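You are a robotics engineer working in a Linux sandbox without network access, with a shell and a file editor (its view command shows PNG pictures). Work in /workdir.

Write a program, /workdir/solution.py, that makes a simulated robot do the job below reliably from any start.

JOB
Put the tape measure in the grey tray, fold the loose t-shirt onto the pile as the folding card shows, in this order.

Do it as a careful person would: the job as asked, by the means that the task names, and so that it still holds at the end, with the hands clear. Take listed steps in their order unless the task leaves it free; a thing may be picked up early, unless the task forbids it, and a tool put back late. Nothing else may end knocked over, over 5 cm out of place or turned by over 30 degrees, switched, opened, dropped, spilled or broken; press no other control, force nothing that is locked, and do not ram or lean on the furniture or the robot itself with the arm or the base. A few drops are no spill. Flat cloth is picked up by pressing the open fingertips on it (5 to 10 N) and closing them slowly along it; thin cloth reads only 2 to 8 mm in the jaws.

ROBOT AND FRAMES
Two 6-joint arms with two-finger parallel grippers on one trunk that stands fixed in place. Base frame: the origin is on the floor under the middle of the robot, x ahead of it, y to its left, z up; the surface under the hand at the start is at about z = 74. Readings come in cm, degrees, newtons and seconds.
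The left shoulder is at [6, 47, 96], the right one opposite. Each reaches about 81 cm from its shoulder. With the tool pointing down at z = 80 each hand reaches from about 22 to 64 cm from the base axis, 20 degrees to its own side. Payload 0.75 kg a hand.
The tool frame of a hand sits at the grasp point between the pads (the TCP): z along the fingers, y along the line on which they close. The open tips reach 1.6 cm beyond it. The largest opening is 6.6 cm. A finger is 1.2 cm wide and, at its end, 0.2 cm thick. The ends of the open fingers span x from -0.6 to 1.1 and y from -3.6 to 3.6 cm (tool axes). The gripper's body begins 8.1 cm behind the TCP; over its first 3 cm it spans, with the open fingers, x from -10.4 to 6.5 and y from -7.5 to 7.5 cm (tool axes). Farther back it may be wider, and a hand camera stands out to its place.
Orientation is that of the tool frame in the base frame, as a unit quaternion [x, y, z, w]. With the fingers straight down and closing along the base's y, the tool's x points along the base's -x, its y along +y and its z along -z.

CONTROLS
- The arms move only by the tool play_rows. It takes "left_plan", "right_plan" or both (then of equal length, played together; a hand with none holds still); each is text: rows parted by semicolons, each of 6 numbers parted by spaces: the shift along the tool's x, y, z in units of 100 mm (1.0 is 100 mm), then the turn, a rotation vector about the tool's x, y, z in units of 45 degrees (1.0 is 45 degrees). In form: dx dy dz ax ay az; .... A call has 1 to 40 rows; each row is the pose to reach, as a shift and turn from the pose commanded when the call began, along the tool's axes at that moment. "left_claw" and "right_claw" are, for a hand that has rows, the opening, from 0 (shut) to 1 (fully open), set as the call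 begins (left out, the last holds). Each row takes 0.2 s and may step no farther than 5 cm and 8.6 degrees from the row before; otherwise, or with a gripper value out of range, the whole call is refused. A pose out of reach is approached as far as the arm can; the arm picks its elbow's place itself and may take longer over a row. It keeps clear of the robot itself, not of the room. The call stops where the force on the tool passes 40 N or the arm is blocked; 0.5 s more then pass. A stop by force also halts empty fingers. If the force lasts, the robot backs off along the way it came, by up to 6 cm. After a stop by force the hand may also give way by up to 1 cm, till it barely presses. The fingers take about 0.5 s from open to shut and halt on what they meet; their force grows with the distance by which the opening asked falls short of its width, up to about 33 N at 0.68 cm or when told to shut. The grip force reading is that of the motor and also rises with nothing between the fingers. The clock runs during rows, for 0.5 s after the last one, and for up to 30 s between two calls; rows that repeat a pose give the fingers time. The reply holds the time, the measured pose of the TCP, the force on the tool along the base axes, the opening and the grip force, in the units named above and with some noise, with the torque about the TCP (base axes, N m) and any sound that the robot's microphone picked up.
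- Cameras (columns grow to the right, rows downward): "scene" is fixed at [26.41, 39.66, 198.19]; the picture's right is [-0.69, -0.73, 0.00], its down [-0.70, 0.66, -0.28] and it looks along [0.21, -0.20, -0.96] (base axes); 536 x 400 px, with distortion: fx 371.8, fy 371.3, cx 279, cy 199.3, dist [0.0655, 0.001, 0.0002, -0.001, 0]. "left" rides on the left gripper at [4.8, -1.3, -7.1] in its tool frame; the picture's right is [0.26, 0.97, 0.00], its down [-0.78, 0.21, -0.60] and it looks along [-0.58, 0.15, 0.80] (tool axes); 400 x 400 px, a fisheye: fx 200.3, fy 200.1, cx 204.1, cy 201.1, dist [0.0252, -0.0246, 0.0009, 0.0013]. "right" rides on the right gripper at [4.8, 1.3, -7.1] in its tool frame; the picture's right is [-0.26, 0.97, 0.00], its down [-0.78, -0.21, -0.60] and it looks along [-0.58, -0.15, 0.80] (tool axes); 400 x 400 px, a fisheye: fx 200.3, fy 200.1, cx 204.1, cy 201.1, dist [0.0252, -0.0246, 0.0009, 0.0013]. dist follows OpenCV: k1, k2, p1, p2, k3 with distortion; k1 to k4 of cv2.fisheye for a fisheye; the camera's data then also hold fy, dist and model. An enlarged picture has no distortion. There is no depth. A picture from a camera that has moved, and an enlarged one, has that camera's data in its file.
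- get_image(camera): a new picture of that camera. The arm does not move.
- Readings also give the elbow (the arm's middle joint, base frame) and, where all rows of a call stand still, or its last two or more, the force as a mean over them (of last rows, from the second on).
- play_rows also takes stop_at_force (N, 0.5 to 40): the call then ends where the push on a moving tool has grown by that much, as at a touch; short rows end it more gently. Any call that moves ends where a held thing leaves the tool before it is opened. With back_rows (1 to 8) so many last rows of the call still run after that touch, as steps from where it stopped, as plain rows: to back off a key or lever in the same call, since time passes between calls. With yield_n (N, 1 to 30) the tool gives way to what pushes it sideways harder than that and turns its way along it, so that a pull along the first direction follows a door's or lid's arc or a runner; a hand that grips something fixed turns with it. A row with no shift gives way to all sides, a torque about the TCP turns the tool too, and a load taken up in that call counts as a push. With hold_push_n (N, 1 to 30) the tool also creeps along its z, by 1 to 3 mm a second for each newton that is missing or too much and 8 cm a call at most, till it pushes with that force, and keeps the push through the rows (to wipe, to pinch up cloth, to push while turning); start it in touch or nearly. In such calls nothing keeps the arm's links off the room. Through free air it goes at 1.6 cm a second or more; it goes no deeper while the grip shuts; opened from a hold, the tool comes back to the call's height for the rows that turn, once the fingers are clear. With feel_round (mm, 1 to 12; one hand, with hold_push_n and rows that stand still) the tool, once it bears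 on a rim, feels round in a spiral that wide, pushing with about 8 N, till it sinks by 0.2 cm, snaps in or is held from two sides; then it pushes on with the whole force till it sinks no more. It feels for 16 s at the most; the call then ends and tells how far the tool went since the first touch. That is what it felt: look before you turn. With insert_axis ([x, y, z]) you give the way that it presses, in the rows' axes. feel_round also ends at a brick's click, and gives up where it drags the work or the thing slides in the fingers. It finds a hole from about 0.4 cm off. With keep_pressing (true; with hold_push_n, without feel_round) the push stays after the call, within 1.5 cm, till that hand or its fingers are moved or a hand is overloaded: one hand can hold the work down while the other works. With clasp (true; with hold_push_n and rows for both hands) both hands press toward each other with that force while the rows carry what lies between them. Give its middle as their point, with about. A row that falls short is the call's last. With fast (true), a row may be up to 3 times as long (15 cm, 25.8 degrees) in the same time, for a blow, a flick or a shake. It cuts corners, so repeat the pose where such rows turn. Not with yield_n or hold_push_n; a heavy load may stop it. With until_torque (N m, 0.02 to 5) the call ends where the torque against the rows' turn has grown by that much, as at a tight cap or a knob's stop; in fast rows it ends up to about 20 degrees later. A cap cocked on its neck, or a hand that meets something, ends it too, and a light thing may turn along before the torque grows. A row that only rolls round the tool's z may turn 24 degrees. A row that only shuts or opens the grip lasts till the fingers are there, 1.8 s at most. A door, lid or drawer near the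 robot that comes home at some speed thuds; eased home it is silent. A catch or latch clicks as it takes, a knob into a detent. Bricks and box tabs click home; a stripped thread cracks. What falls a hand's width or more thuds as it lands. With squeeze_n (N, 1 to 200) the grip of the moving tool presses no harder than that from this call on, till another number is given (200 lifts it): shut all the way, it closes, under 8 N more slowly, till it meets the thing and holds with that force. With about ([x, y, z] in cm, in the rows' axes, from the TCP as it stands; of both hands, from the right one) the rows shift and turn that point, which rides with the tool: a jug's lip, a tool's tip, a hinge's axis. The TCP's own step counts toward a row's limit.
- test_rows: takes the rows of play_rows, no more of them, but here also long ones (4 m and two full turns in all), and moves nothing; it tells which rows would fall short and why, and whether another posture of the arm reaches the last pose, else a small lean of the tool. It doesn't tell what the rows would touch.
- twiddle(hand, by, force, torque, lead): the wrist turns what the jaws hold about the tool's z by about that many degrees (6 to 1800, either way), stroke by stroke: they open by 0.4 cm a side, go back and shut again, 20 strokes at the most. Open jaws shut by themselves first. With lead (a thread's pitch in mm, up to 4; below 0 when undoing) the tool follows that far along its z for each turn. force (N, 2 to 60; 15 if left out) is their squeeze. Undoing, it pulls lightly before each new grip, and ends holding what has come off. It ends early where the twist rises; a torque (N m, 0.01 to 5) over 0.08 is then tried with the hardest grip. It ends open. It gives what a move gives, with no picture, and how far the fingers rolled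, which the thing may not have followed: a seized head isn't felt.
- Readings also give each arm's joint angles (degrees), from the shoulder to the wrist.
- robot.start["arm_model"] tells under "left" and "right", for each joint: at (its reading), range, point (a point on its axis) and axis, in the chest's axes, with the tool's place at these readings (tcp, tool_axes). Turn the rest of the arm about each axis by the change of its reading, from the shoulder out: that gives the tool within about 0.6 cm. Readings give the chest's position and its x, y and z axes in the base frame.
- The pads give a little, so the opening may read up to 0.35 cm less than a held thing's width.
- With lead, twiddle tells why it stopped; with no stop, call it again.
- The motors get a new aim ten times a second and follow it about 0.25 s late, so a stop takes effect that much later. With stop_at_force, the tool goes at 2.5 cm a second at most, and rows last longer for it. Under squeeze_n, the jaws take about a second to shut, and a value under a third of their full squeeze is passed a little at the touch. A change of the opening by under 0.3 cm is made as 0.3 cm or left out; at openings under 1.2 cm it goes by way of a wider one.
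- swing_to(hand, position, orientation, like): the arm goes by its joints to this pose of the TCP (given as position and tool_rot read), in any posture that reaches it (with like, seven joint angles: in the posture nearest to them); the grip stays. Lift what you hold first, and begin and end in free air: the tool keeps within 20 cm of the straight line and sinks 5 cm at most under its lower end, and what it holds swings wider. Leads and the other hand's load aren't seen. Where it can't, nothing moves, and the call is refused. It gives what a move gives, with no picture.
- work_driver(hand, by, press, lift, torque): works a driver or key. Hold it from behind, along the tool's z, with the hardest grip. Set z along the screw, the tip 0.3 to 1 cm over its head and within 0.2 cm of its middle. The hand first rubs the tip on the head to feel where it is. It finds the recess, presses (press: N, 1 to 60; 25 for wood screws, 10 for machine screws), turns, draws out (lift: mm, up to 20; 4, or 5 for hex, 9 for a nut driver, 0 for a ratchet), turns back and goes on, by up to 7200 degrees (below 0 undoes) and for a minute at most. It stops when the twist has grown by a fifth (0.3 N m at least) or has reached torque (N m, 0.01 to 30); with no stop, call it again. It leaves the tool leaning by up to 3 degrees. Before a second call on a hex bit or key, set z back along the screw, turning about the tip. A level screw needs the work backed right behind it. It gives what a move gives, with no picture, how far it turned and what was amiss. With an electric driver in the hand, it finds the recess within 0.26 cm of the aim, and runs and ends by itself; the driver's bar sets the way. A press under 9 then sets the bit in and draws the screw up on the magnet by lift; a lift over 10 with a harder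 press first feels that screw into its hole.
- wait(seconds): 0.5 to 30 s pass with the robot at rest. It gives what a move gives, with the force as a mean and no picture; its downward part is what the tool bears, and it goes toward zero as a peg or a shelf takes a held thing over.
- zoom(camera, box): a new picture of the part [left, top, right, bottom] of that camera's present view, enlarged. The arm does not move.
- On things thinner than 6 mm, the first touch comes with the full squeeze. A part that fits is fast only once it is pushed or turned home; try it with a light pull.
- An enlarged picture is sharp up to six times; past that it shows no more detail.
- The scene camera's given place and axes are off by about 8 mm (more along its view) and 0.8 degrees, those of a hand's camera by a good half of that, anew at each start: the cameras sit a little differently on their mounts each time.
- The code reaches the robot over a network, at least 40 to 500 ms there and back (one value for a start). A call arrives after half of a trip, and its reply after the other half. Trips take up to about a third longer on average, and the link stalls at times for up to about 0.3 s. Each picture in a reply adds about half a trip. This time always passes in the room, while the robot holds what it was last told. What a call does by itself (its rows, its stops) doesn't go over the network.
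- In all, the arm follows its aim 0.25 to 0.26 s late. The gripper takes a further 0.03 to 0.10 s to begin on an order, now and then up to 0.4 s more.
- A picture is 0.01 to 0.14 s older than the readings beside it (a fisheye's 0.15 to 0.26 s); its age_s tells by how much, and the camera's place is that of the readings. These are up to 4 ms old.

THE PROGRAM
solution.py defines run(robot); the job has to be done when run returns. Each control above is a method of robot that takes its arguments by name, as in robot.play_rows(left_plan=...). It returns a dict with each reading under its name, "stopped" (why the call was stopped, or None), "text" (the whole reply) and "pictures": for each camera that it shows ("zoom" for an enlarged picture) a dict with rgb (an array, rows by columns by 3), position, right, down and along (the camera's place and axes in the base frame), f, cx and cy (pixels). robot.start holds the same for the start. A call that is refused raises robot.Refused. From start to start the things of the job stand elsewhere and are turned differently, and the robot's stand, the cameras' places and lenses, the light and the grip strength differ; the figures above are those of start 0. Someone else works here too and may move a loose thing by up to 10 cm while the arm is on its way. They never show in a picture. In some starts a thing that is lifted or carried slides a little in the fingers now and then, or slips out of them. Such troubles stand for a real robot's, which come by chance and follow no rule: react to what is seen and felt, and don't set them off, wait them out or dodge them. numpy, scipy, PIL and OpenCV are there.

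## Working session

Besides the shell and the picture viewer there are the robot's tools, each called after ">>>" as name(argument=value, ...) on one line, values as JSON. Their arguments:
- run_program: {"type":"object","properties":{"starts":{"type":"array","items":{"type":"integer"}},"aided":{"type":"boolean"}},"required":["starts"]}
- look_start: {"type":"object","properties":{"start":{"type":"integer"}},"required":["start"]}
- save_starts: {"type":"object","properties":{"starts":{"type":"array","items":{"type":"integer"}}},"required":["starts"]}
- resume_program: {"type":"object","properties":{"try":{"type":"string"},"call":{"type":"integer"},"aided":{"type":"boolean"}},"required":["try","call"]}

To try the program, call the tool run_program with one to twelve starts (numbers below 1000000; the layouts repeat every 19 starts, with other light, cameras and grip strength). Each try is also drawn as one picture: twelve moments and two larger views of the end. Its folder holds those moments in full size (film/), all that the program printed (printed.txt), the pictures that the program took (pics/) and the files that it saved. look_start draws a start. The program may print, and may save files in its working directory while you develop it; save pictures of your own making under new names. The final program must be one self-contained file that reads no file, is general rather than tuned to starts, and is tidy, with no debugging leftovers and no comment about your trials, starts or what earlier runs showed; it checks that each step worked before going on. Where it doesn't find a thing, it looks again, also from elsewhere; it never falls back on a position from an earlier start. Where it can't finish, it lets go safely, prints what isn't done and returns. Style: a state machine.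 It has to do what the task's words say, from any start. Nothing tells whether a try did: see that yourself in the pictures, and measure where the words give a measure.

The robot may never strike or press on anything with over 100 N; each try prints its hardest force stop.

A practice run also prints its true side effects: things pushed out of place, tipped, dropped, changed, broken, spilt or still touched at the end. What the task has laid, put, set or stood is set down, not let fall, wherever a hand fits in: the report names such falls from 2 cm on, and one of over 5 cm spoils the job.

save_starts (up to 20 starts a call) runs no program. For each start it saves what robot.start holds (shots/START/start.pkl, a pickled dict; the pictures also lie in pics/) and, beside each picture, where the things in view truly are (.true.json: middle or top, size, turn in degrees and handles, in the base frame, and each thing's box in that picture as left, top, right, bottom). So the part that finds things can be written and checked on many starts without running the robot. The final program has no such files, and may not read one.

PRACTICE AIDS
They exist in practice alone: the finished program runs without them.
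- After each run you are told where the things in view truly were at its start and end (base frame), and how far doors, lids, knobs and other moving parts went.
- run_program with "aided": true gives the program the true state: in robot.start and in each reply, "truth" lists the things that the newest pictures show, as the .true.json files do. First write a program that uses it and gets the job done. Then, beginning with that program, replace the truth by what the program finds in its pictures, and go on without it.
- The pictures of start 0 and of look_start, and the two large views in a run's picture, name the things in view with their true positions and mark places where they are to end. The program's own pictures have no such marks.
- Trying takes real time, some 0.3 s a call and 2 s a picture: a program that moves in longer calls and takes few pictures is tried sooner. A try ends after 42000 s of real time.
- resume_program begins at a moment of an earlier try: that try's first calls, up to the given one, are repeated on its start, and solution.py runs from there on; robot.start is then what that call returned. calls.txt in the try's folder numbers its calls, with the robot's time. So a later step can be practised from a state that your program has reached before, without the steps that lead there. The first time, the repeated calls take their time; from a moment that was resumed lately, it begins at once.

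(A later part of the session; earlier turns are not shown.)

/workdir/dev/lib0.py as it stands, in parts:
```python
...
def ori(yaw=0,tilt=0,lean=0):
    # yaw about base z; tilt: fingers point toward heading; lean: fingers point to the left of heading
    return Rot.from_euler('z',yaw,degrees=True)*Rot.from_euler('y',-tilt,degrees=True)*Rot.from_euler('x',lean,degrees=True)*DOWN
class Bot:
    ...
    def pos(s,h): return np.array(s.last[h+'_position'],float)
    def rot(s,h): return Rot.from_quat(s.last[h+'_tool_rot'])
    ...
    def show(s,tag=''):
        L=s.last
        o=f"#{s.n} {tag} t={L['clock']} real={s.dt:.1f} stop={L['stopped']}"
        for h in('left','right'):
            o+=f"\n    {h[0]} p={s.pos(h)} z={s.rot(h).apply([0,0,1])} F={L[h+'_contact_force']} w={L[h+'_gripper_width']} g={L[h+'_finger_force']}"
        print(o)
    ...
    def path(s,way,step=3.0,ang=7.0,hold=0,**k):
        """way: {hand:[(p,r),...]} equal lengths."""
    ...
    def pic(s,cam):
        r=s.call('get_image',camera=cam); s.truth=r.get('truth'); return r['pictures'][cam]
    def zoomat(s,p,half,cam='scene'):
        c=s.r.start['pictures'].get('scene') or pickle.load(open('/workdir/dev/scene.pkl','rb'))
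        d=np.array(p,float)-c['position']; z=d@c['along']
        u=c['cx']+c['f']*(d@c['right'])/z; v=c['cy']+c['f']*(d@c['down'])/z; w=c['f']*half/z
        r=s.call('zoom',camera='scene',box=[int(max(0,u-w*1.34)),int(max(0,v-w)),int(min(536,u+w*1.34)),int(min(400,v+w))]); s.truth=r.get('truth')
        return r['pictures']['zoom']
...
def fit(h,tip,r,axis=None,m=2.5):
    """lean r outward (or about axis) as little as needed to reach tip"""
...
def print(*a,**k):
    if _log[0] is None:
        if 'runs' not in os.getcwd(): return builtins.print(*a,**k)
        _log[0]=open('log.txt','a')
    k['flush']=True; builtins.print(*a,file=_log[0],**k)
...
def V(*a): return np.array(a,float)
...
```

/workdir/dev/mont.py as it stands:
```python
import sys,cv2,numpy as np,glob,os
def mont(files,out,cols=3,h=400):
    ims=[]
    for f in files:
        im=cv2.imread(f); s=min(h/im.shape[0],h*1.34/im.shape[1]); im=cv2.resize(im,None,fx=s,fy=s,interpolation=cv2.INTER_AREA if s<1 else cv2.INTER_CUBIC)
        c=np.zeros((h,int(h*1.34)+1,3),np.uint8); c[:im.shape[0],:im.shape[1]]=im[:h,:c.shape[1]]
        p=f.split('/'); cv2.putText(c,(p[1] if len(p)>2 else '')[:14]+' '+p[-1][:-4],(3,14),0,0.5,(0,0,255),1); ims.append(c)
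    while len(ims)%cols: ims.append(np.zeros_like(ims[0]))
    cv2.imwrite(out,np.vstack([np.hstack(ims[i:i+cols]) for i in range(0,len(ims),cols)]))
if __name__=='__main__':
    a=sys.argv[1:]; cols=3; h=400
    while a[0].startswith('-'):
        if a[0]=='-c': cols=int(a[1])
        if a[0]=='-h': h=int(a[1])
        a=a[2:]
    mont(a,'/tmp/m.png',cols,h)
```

View /tmp/m.png

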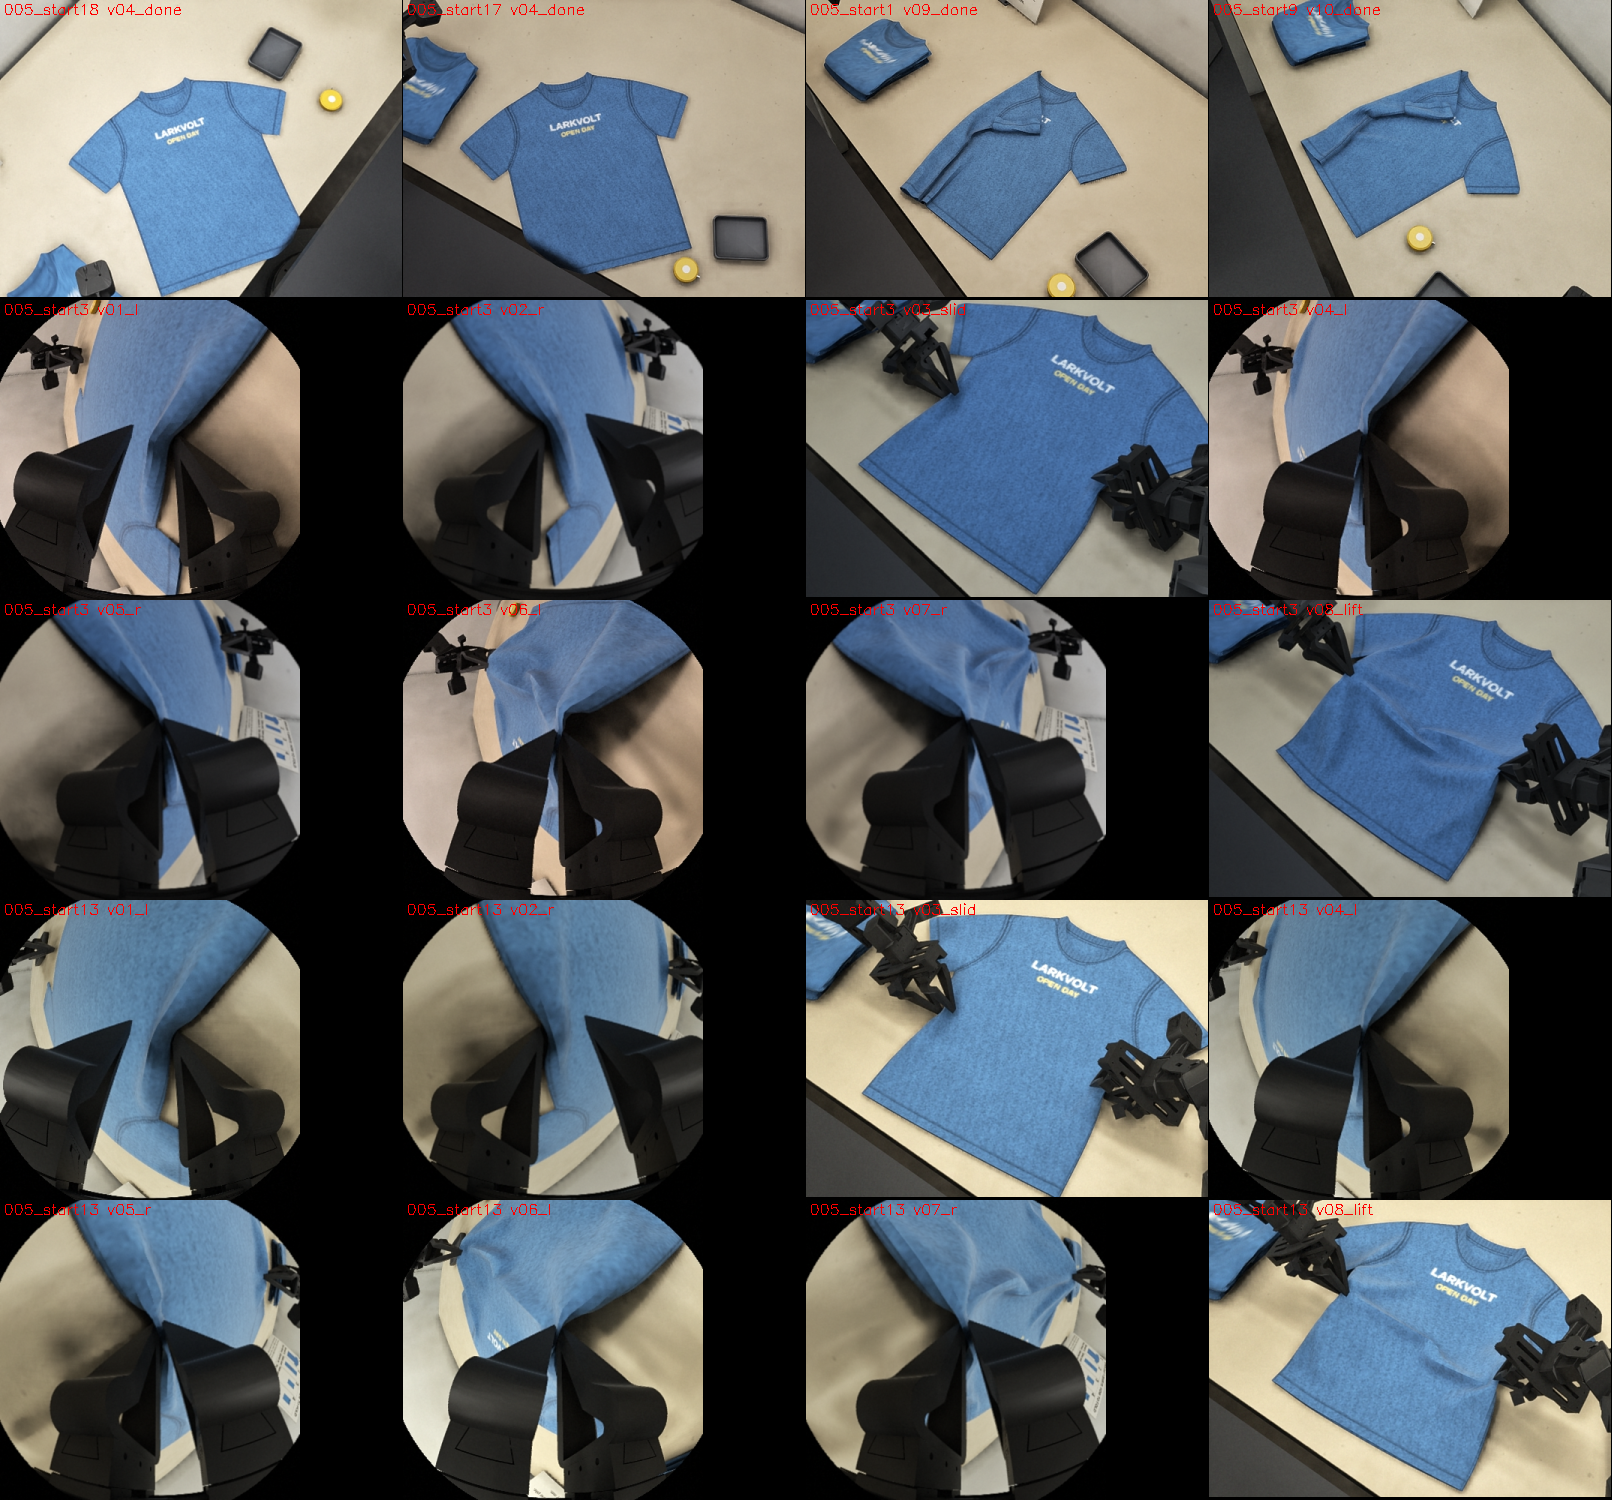

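```bash
cd /workdir; cat > solution.py <<'E'
import sys; sys.path.insert(0,'/workdir/dev')
from lib0 import *
B=['left','right']
def run(robot):
    b=Bot(robot); data=[]
    def both(way,**k):
        return b.tips({h:[(p,fit(h,p,r)) for p,r in way[h]] for h in way},step=12,ang=20,fast=True,**k)
    def rec(kind,h,p):
        data.append(dict(kind=kind,hand=h,pic=p,pos=b.pos(h),rot=b.rot(h).as_quat(),truth=b.truth,q=b.last[h+'_joint angles']))
    b.away()
    rec('all','left',b.zoomat((46,10,74),42))
    for h in B: rec('open',h,b.pic(h))
    poses=[((32,22,78),(-75,50,0),(32,-12,79),(75,50,0)),
           ((55,20,78),(-55,50,0),(55,-12,79),(55,50,0)),
           ((35,20,78),(90,0,-45),(35,-10,79),(-90,0,45)),
           ((52,20,78),(90,0,-45),(52,-10,79),(-90,0,45)),
           ((32,20,78),(0,0,0),(32,-10,79),(0,0,0)),
           ((52,25,78),(0,0,0),(52,-12,79),(0,0,0))]
    for pl,ol,pr,orr in poses:
        both({'left':[(V(*pl)+[0,0,6],ori(*ol))],'right':[(V(*pr)+[0,0,6],ori(*orr))]},left_claw=0,right_claw=0)
        b.tips({'left':[(V(*pl),b.rot('left'))],'right':[(V(*pr),b.rot('right'))]},step=3,hold=2); b.show('at')
        for h in B:
            rec('tip',h,b.zoomat(b.tip(h),10)); rec('hand',h,b.pic(h))
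    pickle.dump(data,open('data.pkl','wb'))
E
python3 dev/fake.py 0
```

```text
--- 0
call 17 left {'roll1'} end [33.9 20.3 85.1]
call 17 right {'roll1'} end [ 33.9 -10.3  86.1]
call 29 left {'roll2'} end [32.3 20.  85.6]
call 29 right {'roll2'} end [ 32.3 -10.   86.6]
    clock 19.9
```

>>> run_program(starts=[0,2,5,6,7,11,15,16], aided=true)

```text
start 0: the program ran to its end; ended at 29 s after 40 calls; force stops 0; side effects: none; picture: runs/006_start0/film.png
truly, at the start (base frame, cm): tape measure middle [29.2, -17.6, 74.9], turned -51.0 degrees; works tray top [40.9, -30.4, 74.4], turned -58.0 degrees; blue t-shirt middle [49.1, 9.0, 74.2], its own corners (two of the hem, then the upper outer ends) [[24.3, 23.2, 74.2], [27.8, -9.9, 74.2], [63.2, -14.9, 74.3], [57.9, 35.3, 74.3]], the middle of its top edge [69.3, 11.2, 74.2], 100% lying open; grey tray middle [40.9, -30.4, 75.0], turned -58.0 degrees; folded blue t-shirt middle [41.7, 47.0, 77.1], turned -89.0 degrees; folded blue t-shirt middle [41.6, 47.4, 75.0], turned -91.0 degrees
truly, at the end (base frame, cm): tape measure middle [29.2, -17.6, 74.9], turned -51.0 degrees; blue t-shirt middle [49.1, 9.0, 74.2], its own corners (two of the hem, then the upper outer ends) [[24.3, 23.2, 74.2], [27.8, -9.9, 74.2], [63.2, -14.9, 74.3], [57.9, 35.3, 74.3]], the middle of its top edge [69.3, 11.2, 74.2], 100% lying open; grey tray middle [40.9, -30.4, 75.0], turned -58.0 degrees; folded blue t-shirt middle [41.7, 47.0, 77.1], turned -89.0 degrees; folded blue t-shirt middle [41.6, 47.4, 75.0], turned -91.0 degrees

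start 2: the program ran to its end; ended at 20 s after 40 calls; force stops 0; side effects: none; picture: runs/006_start2/film.png
truly, at the start (base frame, cm): tape measure middle [35.6, -25.0, 74.9], turned -83.0 degrees; works tray top [47.1, -25.8, 74.4], turned -68.0 degrees; blue t-shirt middle [49.1, 9.0, 74.2], its own corners (two of the hem, then the upper outer ends) [[24.3, 23.2, 74.2], [27.8, -9.9, 74.2], [63.2, -14.9, 74.3], [57.9, 35.3, 74.3]], the middle of its top edge [69.3, 11.2, 74.2], 100% lying open; grey tray middle [47.1, -25.8, 75.0], turned -68.0 degrees
truly, at the end (base frame, cm): tape measure middle [35.6, -25.0, 74.9], turned -83.0 degrees; works tray top [47.1, -25.8, 74.4], turned -68.0 degrees; blue t-shirt middle [49.1, 9.0, 74.2], its own corners (two of the hem, then the upper outer ends) [[24.3, 23.2, 74.2], [27.8, -9.9, 74.2], [63.2, -14.9, 74.3], [57.9, 35.3, 74.3]], the middle of its top edge [69.3, 11.2, 74.2], 100% lying open; grey tray middle [47.1, -25.8, 75.0], turned -68.0 degrees; folded blue t-shirt middle [39.8, 45.4, 77.1], turned -93.0 degrees; folded blue t-shirt middle [39.7, 45.4, 75.0], turned -96.0 degrees

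start 5: the program ran to its end; ended at 27 s after 40 calls; force stops 0; side effects: none; picture: runs/006_start5/film.png
truly, at the start (base frame, cm): tape measure middle [37.9, -13.0, 74.9], turned -79.0 degrees; works tray top [48.1, -25.9, 74.4], turned -102.0 degrees; blue t-shirt middle [49.1, 9.0, 74.2], its own corners (two of the hem, then the upper outer ends) [[24.3, 23.2, 74.2], [27.8, -9.9, 74.2], [63.2, -14.9, 74.3], [57.9, 35.3, 74.3]], the middle of its top edge [69.3, 11.2, 74.2], 100% lying open; grey tray middle [48.1, -25.9, 75.0], turned -102.0 degrees
truly, at the end (base frame, cm): tape measure middle [37.9, -13.0, 74.9], turned -79.0 degrees; works tray top [48.1, -25.9, 74.4], turned -102.0 degrees; blue t-shirt middle [49.1, 9.0, 74.2], its own corners (two of the hem, then the upper outer ends) [[24.3, 23.2, 74.2], [27.8, -9.9, 74.2], [63.2, -14.9, 74.3], [57.9, 35.3, 74.3]], the middle of its top edge [69.3, 11.2, 74.2], 100% lying open; grey tray middle [48.1, -25.9, 75.0], turned -102.0 degrees; folded blue t-shirt middle [42.2, 49.8, 77.1], turned -75.0 degrees; folded blue t-shirt middle [42.0, 50.7, 75.0], turned -78.0 degrees

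start 6: the program ran to its end; ended at 24 s after 40 calls; force stops 0; side effects: none; picture: runs/006_start6/film.png
truly, at the start (base frame, cm): tape measure middle [33.6, -13.8, 74.9], turned -31.0 degrees; works tray top [41.9, -29.5, 74.4], turned -100.0 degrees; blue t-shirt middle [49.1, 9.0, 74.2], its own corners (two of the hem, then the upper outer ends) [[24.3, 23.2, 74.2], [27.8, -9.9, 74.2], [63.2, -14.9, 74.3], [57.9, 35.3, 74.3]], the middle of its top edge [69.3, 11.2, 74.2], 100% lying open; grey tray middle [41.9, -29.5, 75.0], turned -100.0 degrees
truly, at the end (base frame, cm): tape measure middle [33.6, -13.8, 74.9], turned -31.0 degrees; works tray top [41.9, -29.5, 74.4], turned -100.0 degrees; blue t-shirt middle [49.1, 9.0, 74.2], its own corners (two of the hem, then the upper outer ends) [[24.3, 23.2, 74.2], [27.8, -9.9, 74.2], [63.2, -14.9, 74.3], [57.9, 35.3, 74.3]], the middle of its top edge [69.3, 11.2, 74.2], 100% lying open; grey tray middle [41.9, -29.5, 75.0], turned -100.0 degrees; folded blue t-shirt middle [49.1, 49.7, 77.1], turned -69.0 degrees; folded blue t-shirt middle [48.9, 50.0, 75.0], turned -71.0 degrees

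start 7: the program ran to its end; ended at 23 s after 40 calls; force stops 0; side effects: none; picture: runs/006_start7/film.png
truly, at the start (base frame, cm): tape measure middle [34.0, -14.2, 74.9], turned -69.0 degrees; works tray top [36.0, -26.8, 74.4], turned -112.0 degrees; blue t-shirt middle [49.1, 9.1, 74.2], its own corners (two of the hem, then the upper outer ends) [[24.3, 23.2, 74.2], [27.8, -9.9, 74.2], [63.2, -14.8, 74.3], [57.9, 35.4, 74.3]], the middle of its top edge [69.3, 11.2, 74.2], 100% lying open; grey tray middle [36.0, -26.8, 75.0], turned -112.0 degrees
truly, at the end (base frame, cm): tape measure middle [34.0, -14.2, 74.9], turned -69.0 degrees; blue t-shirt middle [49.1, 9.1, 74.2], its own corners (two of the hem, then the upper outer ends) [[24.3, 23.2, 74.2], [27.8, -9.9, 74.2], [63.2, -14.8, 74.3], [57.9, 35.4, 74.3]], the middle of its top edge [69.3, 11.2, 74.2], 100% lying open; grey tray middle [36.0, -26.8, 75.0], turned -112.0 degrees; folded blue t-shirt middle [40.6, 46.1, 77.1], turned -98.0 degrees; folded blue t-shirt middle [40.4, 45.8, 75.0], turned -100.0 degrees

start 11: the program ran to its end; ended at 25 s after 40 calls; force stops 0; side effects: none; picture: runs/006_start11/film.png
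truly, at the start (base frame, cm): tape measure middle [32.3, -16.9, 74.9], turned -70.0 degrees; works tray top [33.7, -28.7, 74.4], turned -78.0 degrees; blue t-shirt middle [49.1, 9.0, 74.2], its own corners (two of the hem, then the upper outer ends) [[24.3, 23.2, 74.2], [27.8, -9.9, 74.2], [63.2, -14.9, 74.3], [57.9, 35.3, 74.3]], the middle of its top edge [69.3, 11.2, 74.2], 100% lying open; grey tray middle [33.7, -28.7, 75.0], turned -78.0 degrees
truly, at the end (base frame, cm): tape measure middle [32.3, -16.9, 74.9], turned -70.0 degrees; works tray top [33.7, -28.7, 74.4], turned -78.0 degrees; blue t-shirt middle [49.1, 9.0, 74.2], its own corners (two of the hem, then the upper outer ends) [[24.3, 23.2, 74.2], [27.8, -9.9, 74.2], [63.2, -14.9, 74.3], [57.9, 35.3, 74.3]], the middle of its top edge [69.3, 11.2, 74.2], 100% lying open; grey tray middle [33.7, -28.7, 75.0], turned -78.0 degrees; folded blue t-shirt middle [42.1, 49.2, 77.1], turned -84.0 degrees; folded blue t-shirt middle [42.2, 49.9, 75.0], turned -87.0 degrees

start 15: the program ran to its end; ended at 23 s after 40 calls; force stops 0; side effects: none; picture: runs/006_start15/film.png
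truly, at the start (base frame, cm): tape measure middle [29.8, -14.2, 74.9], turned -65.0 degrees; works tray top [42.2, -30.0, 74.4], turned -126.0 degrees; blue t-shirt middle [49.1, 9.0, 74.2], its own corners (two of the hem, then the upper outer ends) [[24.3, 23.2, 74.2], [27.8, -9.9, 74.2], [63.2, -14.9, 74.3], [57.9, 35.3, 74.3]], the middle of its top edge [69.3, 11.2, 74.2], 100% lying open; grey tray middle [42.2, -30.0, 75.0], turned -126.0 degrees; folded blue t-shirt middle [50.3, 47.0, 77.1], turned -81.0 degrees
truly, at the end (base frame, cm): tape measure middle [29.8, -14.2, 74.9], turned -65.0 degrees; works tray top [42.2, -30.0, 74.4], turned -126.0 degrees; blue t-shirt middle [49.1, 9.0, 74.2], its own corners (two of the hem, then the upper outer ends) [[24.3, 23.2, 74.2], [27.8, -9.9, 74.2], [63.2, -14.9, 74.3], [57.9, 35.3, 74.3]], the middle of its top edge [69.3, 11.2, 74.2], 100% lying open; grey tray middle [42.2, -30.0, 75.0], turned -126.0 degrees; folded blue t-shirt middle [50.3, 47.0, 77.1], turned -81.0 degrees; folded blue t-shirt middle [50.3, 47.9, 75.0], turned -83.0 degrees

start 16: the program ran to its end; ended at 29 s after 40 calls; force stops 0; side effects: none; picture: runs/006_start16/film.png
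truly, at the start (base frame, cm): tape measure middle [34.4, -14.0, 74.9], turned -44.0 degrees; works tray top [33.7, -26.7, 74.4], turned -79.0 degrees; blue t-shirt middle [49.1, 9.0, 74.2], its own corners (two of the hem, then the upper outer ends) [[24.3, 23.2, 74.2], [27.8, -9.9, 74.2], [63.2, -14.9, 74.3], [57.9, 35.3, 74.3]], the middle of its top edge [69.3, 11.2, 74.2], 100% lying open; grey tray middle [33.7, -26.7, 75.0], turned -79.0 degrees
truly, at the end (base frame, cm): tape measure middle [34.4, -14.0, 74.9], turned -44.0 degrees; works tray top [33.7, -26.7, 74.4], turned -79.0 degrees; blue t-shirt middle [49.1, 9.0, 74.2], its own corners (two of the hem, then the upper outer ends) [[24.3, 23.2, 74.2], [27.8, -9.9, 74.2], [63.2, -14.9, 74.3], [57.9, 35.3, 74.3]], the middle of its top edge [69.3, 11.2, 74.2], 100% lying open; grey tray middle [33.7, -26.7, 75.0], turned -79.0 degrees; folded blue t-shirt middle [46.3, 49.5, 77.1], turned -72.0 degrees; folded blue t-shirt middle [46.1, 50.2, 75.0], turned -75.0 degrees
```

```bash
cd /workdir; ls; ls runs; ls runs/006_start0 | head -30; cat dev/lib0.py; cat solution.py
```

```text
dev
pics
runs
shots
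solution.py
start0
002_start0
003_start3
004_start0
004_start12
004_start5
004_start8
005_start0
005_start1
005_start10
005_start12
005_start13
005_start17
005_start18
005_start3
005_start5
005_start7
005_start8
005_start9
006_start0
006_start11
006_start15
006_start16
006_start2
006_start5
006_start6
006_start7
calls.txt
data.pkl
film
film.png
log.txt
pics
printed.txt
solution.py
import numpy as np, cv2, time, pickle, os
from scipy.spatial.transform import Rotation as Rot, Slerp
np.set_printoptions(precision=2, suppress=True, linewidth=200)
SH={'left':np.array([6,47,96.]),'right':np.array([6,-47,96.])}
DOWN=Rot.from_quat([0,1,0,0])
def ori(yaw=0,tilt=0,lean=0):
    # yaw about base z; tilt: fingers point toward heading; lean: fingers point to the left of heading
    return Rot.from_euler('z',yaw,degrees=True)*Rot.from_euler('y',-tilt,degrees=True)*Rot.from_euler('x',lean,degrees=True)*DOWN
class Bot:
    def __init__(s,robot):
        s.r=robot; s.last=robot.start; s.n=0
    def pos(s,h): return np.array(s.last[h+'_position'],float)
    def rot(s,h): return Rot.from_quat(s.last[h+'_tool_rot'])
    def call(s,name,**k):
        t=time.time()
        r=getattr(s.r,name)(**k); s.n+=1
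        if 'left_position' in r: s.last=r
        s.dt=time.time()-t
        return r
    def show(s,tag=''):
        L=s.last
        o=f"#{s.n} {tag} t={L['clock']} real={s.dt:.1f} stop={L['stopped']}"
        for h in('left','right'):
            o+=f"\n    {h[0]} p={s.pos(h)} z={s.rot(h).apply([0,0,1])} F={L[h+'_contact_force']} w={L[h+'_gripper_width']} g={L[h+'_finger_force']}"
        print(o)
    def rows(s,h,poses):
        p0,r0=s.pos(h),s.rot(h); inv=r0.inv()
        return '; '.join(' '.join(f'{v:.4f}' for v in np.r_[inv.apply(p-p0)/10,(inv*r).as_rotvec(degrees=True)/45]) for p,r in poses)
    def path(s,way,step=3.0,ang=7.0,hold=0,**k):
        """way: {hand:[(p,r),...]} equal lengths."""
        hands=list(way); cur={h:(s.pos(h),s.rot(h)) for h in hands}; out={h:[] for h in hands}
        for i in range(len(way[hands[0]])):
            n=1; tg={}
            for h in hands:
                p,r=way[h][i]; p=np.array(p,float); r=cur[h][1] if r is None else r; tg[h]=(p,r)
                n=max(n,int(np.ceil(np.linalg.norm(p-cur[h][0])/step)),int(np.ceil(np.degrees((cur[h][1].inv()*r).magnitude())/ang)))
            for h in hands:
                p,r=tg[h]; p0,r0=cur[h]; rv=(r0.inv()*r).as_rotvec()
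                for j in range(1,n+1): out[h].append((p0+(p-p0)*j/n,r0*Rot.from_rotvec(rv*j/n)))
                cur[h]=tg[h]
        for h in hands: out[h]+= [out[h][-1]]*hold
        N=len(out[hands[0]]); base={h:(s.pos(h),s.rot(h)) for h in hands}
        for a in range(0,N,40):
            kk=dict(k)
            for h in hands:
                p0,r0=base[h]; inv=r0.inv()
                kk[h+'_plan']='; '.join(' '.join(f'{v:.4f}' for v in np.r_[inv.apply(p-p0)/10,(inv*r).as_rotvec(degrees=True)/45]) for p,r in out[h][a:a+40])
                base[h]=out[h][a:a+40][-1]
            r=s.call('play_rows',**kk)
            if r['stopped']: break
        return r
    def go(s,h,p,r=None,claw=None,**k):
        if claw is not None: k[h+'_claw']=claw
        return s.path({h:[(p,r)]},**k)
    def still(s,hands,n=1,claw=None,**k):
        if isinstance(hands,str): hands=[hands]
        for h in hands:
            k[h+'_plan']='; '.join(['0 0 0 0 0 0']*n)
            if claw is not None: k[h+'_claw']=claw
        return s.call('play_rows',**k)
    def pic(s,cam):
        r=s.call('get_image',camera=cam); s.truth=r.get('truth'); return r['pictures'][cam]
    def zoomat(s,p,half,cam='scene'):
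        c=s.r.start['pictures'].get('scene') or pickle.load(open('/workdir/dev/scene.pkl','rb'))
        d=np.array(p,float)-c['position']; z=d@c['along']
        u=c['cx']+c['f']*(d@c['right'])/z; v=c['cy']+c['f']*(d@c['down'])/z; w=c['f']*half/z
        r=s.call('zoom',camera='scene',box=[int(max(0,u-w*1.34)),int(max(0,v-w)),int(min(536,u+w*1.34)),int(min(400,v+w))]); s.truth=r.get('truth')
        return r['pictures']['zoom']
    def shirt(s):
        for t in s.truth or []:
            if t['name']=='blue t-shirt': print('    SHIRT',{k:v for k,v in t.items() if k not in('name','corners')})
TIP=np.array([0.3,0,1.6])
def tcp(tip,r): return np.array(tip,float)-r.apply(TIP)
def wrist_r(h,tip,r): return np.linalg.norm(tcp(tip,r)-r.apply([0,0,20.0])-SH[h])
def ry(a): return Rot.from_euler('y',-a,degrees=True)   # fingers swing toward +x
def rx(a): return Rot.from_euler('x',a,degrees=True)    # fingers swing toward +y
def rz(a): return Rot.from_euler('z',a,degrees=True)
def startno(): return int(os.getcwd().split('start')[-1].split('_')[0])
def _tips(s,way,**k): return s.path({h:[(tcp(p,r),r) for p,r in w] for h,w in way.items()},**k)
def _tip(s,h): return s.pos(h)+s.rot(h).apply(TIP)
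def _show(s,tag=''):
    L=s.last
    o=f"#{s.n} {tag} t={L['clock']} real={s.dt:.0f} stop={L['stopped']}"
    for h in('left','right'):
        o+=f"\n    {h[0]} tip={s.tip(h)} z={s.rot(h).apply([0,0,1])} F={L[h+'_contact_force']} w={L[h+'_gripper_width']} g={L[h+'_finger_force']}"
    extra=[l for l in L['text'].split('\n') if not l.startswith(('left_','right_','clock','chest','left joints','right joints'))]
    if extra: o+='\n    '+' | '.join(extra)
    print(o,flush=True)
def _pinch(s,tg,w=5.0,push=7,z=74.3,zup=79,rows=5):
    claws={h+'_claw':w/6.6 for h in tg}
    s.tips({h:[([p[0],p[1],zup],r)] for h,(p,r) in tg.items()},step=4.5,ang=8.4,**claws); s.show('above')
    s.tips({h:[([p[0],p[1],z+0.9],r)] for h,(p,r) in tg.items()},step=1.5,hold=1); s.show('low')
    h0=list(tg)[0]
    ax=[float(v) for v in s.rot(h0).inv().apply([0,0,-1])]
    s.still(list(tg),rows,hold_push_n=push,insert_axis=ax); s.show('push')
    s.still(list(tg),2,claw=0,hold_push_n=push,insert_axis=ax); s.show('close')
Bot.tips=_tips; Bot.tip=_tip; Bot.show=_show; Bot.pinch=_pinch
def project(c,P):
    P=np.asarray(P,float); d=P-np.array(c['position']); x=d@np.array(c['right']); y=d@np.array(c['down']); z=d@np.array(c['along'])
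    k=c.get('dist'); m=c.get('model')
    if m=='fisheye':
        r=np.hypot(x,y)+1e-9; t=np.arctan2(r,z); s=t*(1+k[0]*t**2+k[1]*t**4+k[2]*t**6+k[3]*t**8)/r; a,b=x*s,y*s
    else:
        a,b=x/z,y/z
        if k is not None:
            r2=a*a+b*b; s=1+k[0]*r2+k[1]*r2**2+k[4]*r2**3
            a,b=a*s+2*k[2]*a*b+k[3]*(r2+2*a*a), b*s+k[2]*(r2+2*b*b)+2*k[3]*a*b
    return np.stack([c['cx']+c['f']*a,c['cy']+c.get('fy',c['f'])*b],-1)
def topview(c,z=74.2,x0=15,x1=80,y0=-40,y1=62,ppc=8,grid=True):
    X,Y=np.meshgrid(x1-(np.arange(int((x1-x0)*ppc))+.5)/ppc,y1-(np.arange(int((y1-y0)*ppc))+.5)/ppc,indexing='ij')
    uv=project(c,np.stack([X,Y,np.full_like(X,z)],-1)).astype(np.float32)
    im=cv2.remap(c['rgb'],uv[...,0],uv[...,1],cv2.INTER_CUBIC)[:,:,::-1].copy()
    if grid:
        for x in range(int(np.ceil(x0/10))*10,int(x1),10):
            for y in range(int(np.ceil(y0/10))*10,int(y1),10):
                cv2.drawMarker(im,(int((y1-y)*ppc),int((x1-x)*ppc)),(0,0,255),0,5,1)
            cv2.putText(im,str(x),(0,int((x1-x)*ppc)+4),0,.35,(0,0,255))
        for y in range(int(np.ceil(y0/10))*10,int(y1),10): cv2.putText(im,str(y),(int((y1-y)*ppc)-8,im.shape[0]-3),0,.35,(0,0,255))
    return im
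def loadpic(f):
    import json
    c=json.load(open(f[:-4]+'.json')); c['rgb']=cv2.imread(f)[:,:,::-1].copy(); return c
L1=np.hypot(30,6); OFF=np.degrees(np.arctan2(6,30)); L2=30.0; L3=20.0
def ik(h,p,r):
    """joints (waist heading, shoulder, elbow, roll, pitch, roll) for TCP pose; None if too far"""
    z=r.apply([0,0,1]); w=np.asarray(p)-L3*z-SH[h]; hd=np.arctan2(w[1],w[0]); rho=np.hypot(w[0],w[1]); d=np.hypot(rho,w[2])
    if d>L1+L2: return None
    a=np.degrees(np.arctan2(rho,w[2])-np.arccos((L1*L1+d*d-L2*L2)/(2*L1*d)))
    bend=np.degrees(np.arccos(np.clip((d*d-L1*L1-L2*L2)/(2*L1*L2),-1,1)))
    fa=a+bend
    F=Rot.from_euler('z',hd)*Rot.from_euler('y',fa,degrees=True)
    e=(F.inv()*r).as_euler('ZYZ',degrees=True)
    return np.array([np.degrees(hd),a-OFF,bend+OFF,e[0],e[1],e[2]])
def ok(h,p,r,m=2.0):
    q=ik(h,p,r)
    return q is not None and q[1]<70-m and q[2]>OFF+12 and q[2]<176 and q[4]<126-m
def fit(h,tip,r,axis=None,m=2.5):
    """lean r outward (or about axis) as little as needed to reach tip"""
    tip=np.asarray(tip,float)
    out=tip-SH[h]; out/=np.linalg.norm(out)
    z=r.apply([0,0,1])
    if axis is None: ax=np.cross(z,out); ax/=np.linalg.norm(ax)+1e-9
    else: ax=np.asarray(axis,float); ax=ax*np.sign(np.cross(ax,z)@out)
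    for a in range(0,100):
        rr=Rot.from_rotvec(ax*a,degrees=True)*r
        if ok(h,tcp(tip,rr),rr,m): return rr
    print('UNREACHABLE',h,tip); return None
import builtins
_log=[None]
def print(*a,**k):
    if _log[0] is None:
        if 'runs' not in os.getcwd(): return builtins.print(*a,**k)
        _log[0]=open('log.txt','a')
    k['flush']=True; builtins.print(*a,file=_log[0],**k)
def _pinch(s,tg,w=5.0,push=7,z=74.2,zup=78,rows=5):
    claws={h+'_claw':w/6.6 for h in tg}
    s.tips({h:[([p[0],p[1],zup],r)] for h,(p,r) in tg.items()},step=4.8,ang=8.4,**claws)
    s.tips({h:[([p[0],p[1],z+0.6],r)] for h,(p,r) in tg.items()},step=1.5); s.show('low')
    h0=list(tg)[0]
    ax=[float(v) for v in np.mean([s.rot(h).inv().apply([0,0,-1]) for h in tg],0)]
    s.still(list(tg),rows,hold_push_n=push,insert_axis=ax); s.show('push')
    s.still(list(tg),2,claw=0,hold_push_n=push,insert_axis=ax); s.show('close')
def _look(s,c=(46,5,76),half=32,tag=''):
    p=s.zoomat(c,half); s.shirt(); s.k=getattr(s,'k',0)+1
    cv2.imwrite(f'v{s.k:02d}_{tag}.png',p['rgb'][:,:,::-1]); return p
def _cam(s,h,tag=''):
    p=s.pic(h); s.k=getattr(s,'k',0)+1
    cv2.imwrite(f'v{s.k:02d}_{tag}{h[0]}.png',p['rgb'][:,:,::-1]); return p
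def _away(s):
    s.tips({h:[(s.tip(h)*[1,1,0]+[0,0,max(88,s.tip(h)[2])],fit(h,s.tip(h)*[1,1,0]+[0,0,max(88,s.tip(h)[2])],s.rot(h))),([33,sg*45,100],ori(-sg*30,0))] for h,sg in(('left',1),('right',-1))},step=12,ang=20,fast=True); s.show('away')
Bot.pinch=_pinch; Bot.look=_look; Bot.cam=_cam; Bot.away=_away
def V(*a): return np.array(a,float)
def hd(a): return np.array([np.cos(np.radians(a)),np.sin(np.radians(a)),0])
import sys; sys.path.insert(0,'/workdir/dev')
from lib0 import *
B=['left','right']
def run(robot):
    b=Bot(robot); data=[]
    def both(way,**k):
        return b.tips({h:[(p,fit(h,p,r)) for p,r in way[h]] for h in way},step=12,ang=20,fast=True,**k)
    def rec(kind,h,p):
        data.append(dict(kind=kind,hand=h,pic=p,pos=b.pos(h),rot=b.rot(h).as_quat(),truth=b.truth,q=b.last[h+'_joint angles']))
    b.away()
    rec('all','left',b.zoomat((46,10,74),42))
    for h in B: rec('open',h,b.pic(h))
    poses=[((32,22,78),(-75,50,0),(32,-12,79),(75,50,0)),
           ((55,20,78),(-55,50,0),(55,-12,79),(55,50,0)),
           ((35,20,78),(90,0,-45),(35,-10,79),(-90,0,45)),
           ((52,20,78),(90,0,-45),(52,-10,79),(-90,0,45)),
           ((32,20,78),(0,0,0),(32,-10,79),(0,0,0)),
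           ((52,25,78),(0,0,0),(52,-12,79),(0,0,0))]
    for pl,ol,pr,orr in poses:
        both({'left':[(V(*pl)+[0,0,6],ori(*ol))],'right':[(V(*pr)+[0,0,6],ori(*orr))]},left_claw=0,right_claw=0)
        b.tips({'left':[(V(*pl),b.rot('left'))],'right':[(V(*pr),b.rot('right'))]},step=3,hold=2); b.show('at')
        for h in B:
            rec('tip',h,b.zoomat(b.tip(h),10)); rec('hand',h,b.pic(h))
    pickle.dump(data,open('data.pkl','wb'))
```

```bash
cd /workdir; cat > /tmp/a.py <<'E'
import pickle,sys
sys.path.insert(0,'dev')
from lib0 import *
d=pickle.load(open('runs/006_start0/data.pkl','rb'))
for i,e in enumerate(d[:5]):
    print(i,e['kind'],e['hand'],{k:(v if k!='rgb' else v.shape) for k,v in e['pic'].items()})
print(d[0]['truth'])
E
python3 /tmp/a.py; cat runs/006_start0/calls.txt | head -50; python3 dev/mont.py -c 4 -h 330 runs/006_start0/pics/*zoom*.png; ls runs/006_start0/pics | head -70
```

```text
0 all left {'position': array([ 26.41,  39.66, 198.19]), 'right': array([-0.69, -0.73,  0.  ]), 'down': array([-0.7 ,  0.66, -0.28]), 'along': array([ 0.21, -0.2 , -0.96]), 'f': 611.4, 'cx': 231.0, 'cy': 188.5, 'age_s': 0.115, 'rgb': (396, 536, 3)}
1 open left {'position': array([ 28.44,  46.26, 108.38]), 'right': array([ 0.26,  0.97, -0.01]), 'down': array([ 0.78, -0.2 ,  0.6 ]), 'along': array([ 0.58, -0.17, -0.8 ]), 'f': 200.3, 'cx': 204.1, 'cy': 201.1, 'fy': 200.1, 'dist': array([ 0.03, -0.02,  0.  ,  0.  ]), 'model': 'fisheye', 'age_s': 0.211, 'rgb': (400, 400, 3)}
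2 open right {'position': array([ 28.33, -46.21, 108.74]), 'right': array([-0.26,  0.97,  0.01]), 'down': array([0.77, 0.2 , 0.6 ]), 'along': array([ 0.58,  0.16, -0.8 ]), 'f': 200.3, 'cx': 204.1, 'cy': 201.1, 'fy': 200.1, 'dist': array([ 0.03, -0.02,  0.  ,  0.  ]), 'model': 'fisheye', 'age_s': 0.241, 'rgb': (400, 400, 3)}
3 tip left {'position': array([ 26.41,  39.66, 198.19]), 'right': array([-0.69, -0.73,  0.  ]), 'down': array([-0.7 ,  0.66, -0.28]), 'along': array([ 0.21, -0.2 , -0.96]), 'f': 2379.9, 'cx': 85.8, 'cy': -177.3, 'age_s': 0.123, 'rgb': (396, 536, 3)}
4 hand left {'position': array([27.99, 30.97, 79.91]), 'right': array([ 0.89,  0.41, -0.19]), 'down': array([0.21, 0.01, 0.98]), 'along': array([ 0.4 , -0.91, -0.08]), 'f': 200.3, 'cx': 204.1, 'cy': 201.1, 'fy': 200.1, 'dist': array([ 0.03, -0.02,  0.  ,  0.  ]), 'model': 'fisheye', 'age_s': 0.209, 'rgb': (400, 400, 3)}
[{'name': 'tape measure', 'centre': [29.2, -17.6, 74.9], 'size': [5.0, 5.0, 1.8], 'yaw': -51.0, 'tilt': 0, 'foot_top_z': [74.0, 75.8]}, {'name': 'works tray', 'top': [40.9, -30.4, 74.4], 'size': [10.4, 8.4], 'yaw': -58.0}, {'name': 'blue t-shirt', 'centre': [49.1, 9.0, 74.2], 'corners': [[27.8, -9.9, 74.2], [63.2, -14.9, 74.3], [57.9, 35.3, 74.3], [24.3, 23.2, 74.2]], 'top_z': 74.8, 'own_corners': [[24.3, 23.2, 74.2], [27.8, -9.9, 74.2], [63.2, -14.9, 74.3], [57.9, 35.3, 74.3]], 'lies_open': 1.0, 'neck': [69.3, 11.2, 74.2]}, {'name': 'folded blue t-shirt', 'centre': [41.7, 47.0, 77.1], 'size': [18.9, 22.9, 2.1], 'yaw': -89.0, 'tilt': 0, 'foot_top_z': [76.1, 78.2]}, {'name': 'folded blue t-shirt', 'centre': [41.6, 47.4, 75.0], 'size': [18.9, 22.9, 2.1], 'yaw': -91.0, 'tilt': 0, 'foot_top_z': [73.8, 76.2]}, {'name': 'grey tray', 'centre': [40.9, -30.4, 75.0], 'size': [11.0, 9.0, 2.0], 'yaw':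 -58.0, 'tilt': 0, 'foot_top_z': [74.0, 76.0]}]
1 1.5 s play_rows
2 1.8 s zoom
3 2.2 s get_image
4 2.5 s get_image
5 4.6 s play_rows
6 6.4 s play_rows
7 6.6 s zoom
8 7.0 s get_image
9 7.4 s zoom
10 7.8 s get_image
11 9.3 s play_rows
12 10.9 s play_rows
13 11.1 s zoom
14 11.5 s get_image
15 11.9 s zoom
16 12.3 s get_image
17 14.0 s play_rows
18 14.9 s play_rows
19 15.2 s zoom
20 15.6 s get_image
21 15.9 s zoom
22 16.3 s get_image
23 17.4 s play_rows
24 19.2 s play_rows
25 19.4 s zoom
26 19.8 s get_image
27 20.2 s zoom
28 20.6 s get_image
29 22.8 s play_rows
30 24.1 s play_rows
31 24.4 s zoom
32 24.8 s get_image
33 25.2 s zoom
34 25.5 s get_image
35 26.7 s play_rows
36 27.7 s play_rows
37 28.0 s zoom
38 28.4 s get_image
39 28.7 s zoom
40 29.1 s get_image
000_left.json
000_left.png
000_right.json
000_right.png
000_scene.json
000_scene.png
002_zoom.json
002_zoom.png
003_left.json
003_left.png
004_right.json
004_right.png
008_zoom.json
008_zoom.png
009_left.json
009_left.png
010_zoom.json
010_zoom.png
011_right.json
011_right.png
014_zoom.json
014_zoom.png
015_left.json
015_left.png
017_zoom.json
017_zoom.png
018_right.json
018_right.png
021_zoom.json
021_zoom.png
022_left.json
022_left.png
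023_zoom.json
023_zoom.png
024_right.json
024_right.png
028_zoom.json
028_zoom.png
029_left.json
029_left.png
030_zoom.json
030_zoom.png
031_right.json
031_right.png
035_zoom.json
035_zoom.png
036_left.json
036_left.png
037_zoom.json
037_zoom.png
038_right.json
038_right.png
041_zoom.json
041_zoom.png
043_left.json
043_left.png
044_zoom.json
044_zoom.png
045_right.json
045_right.png
```

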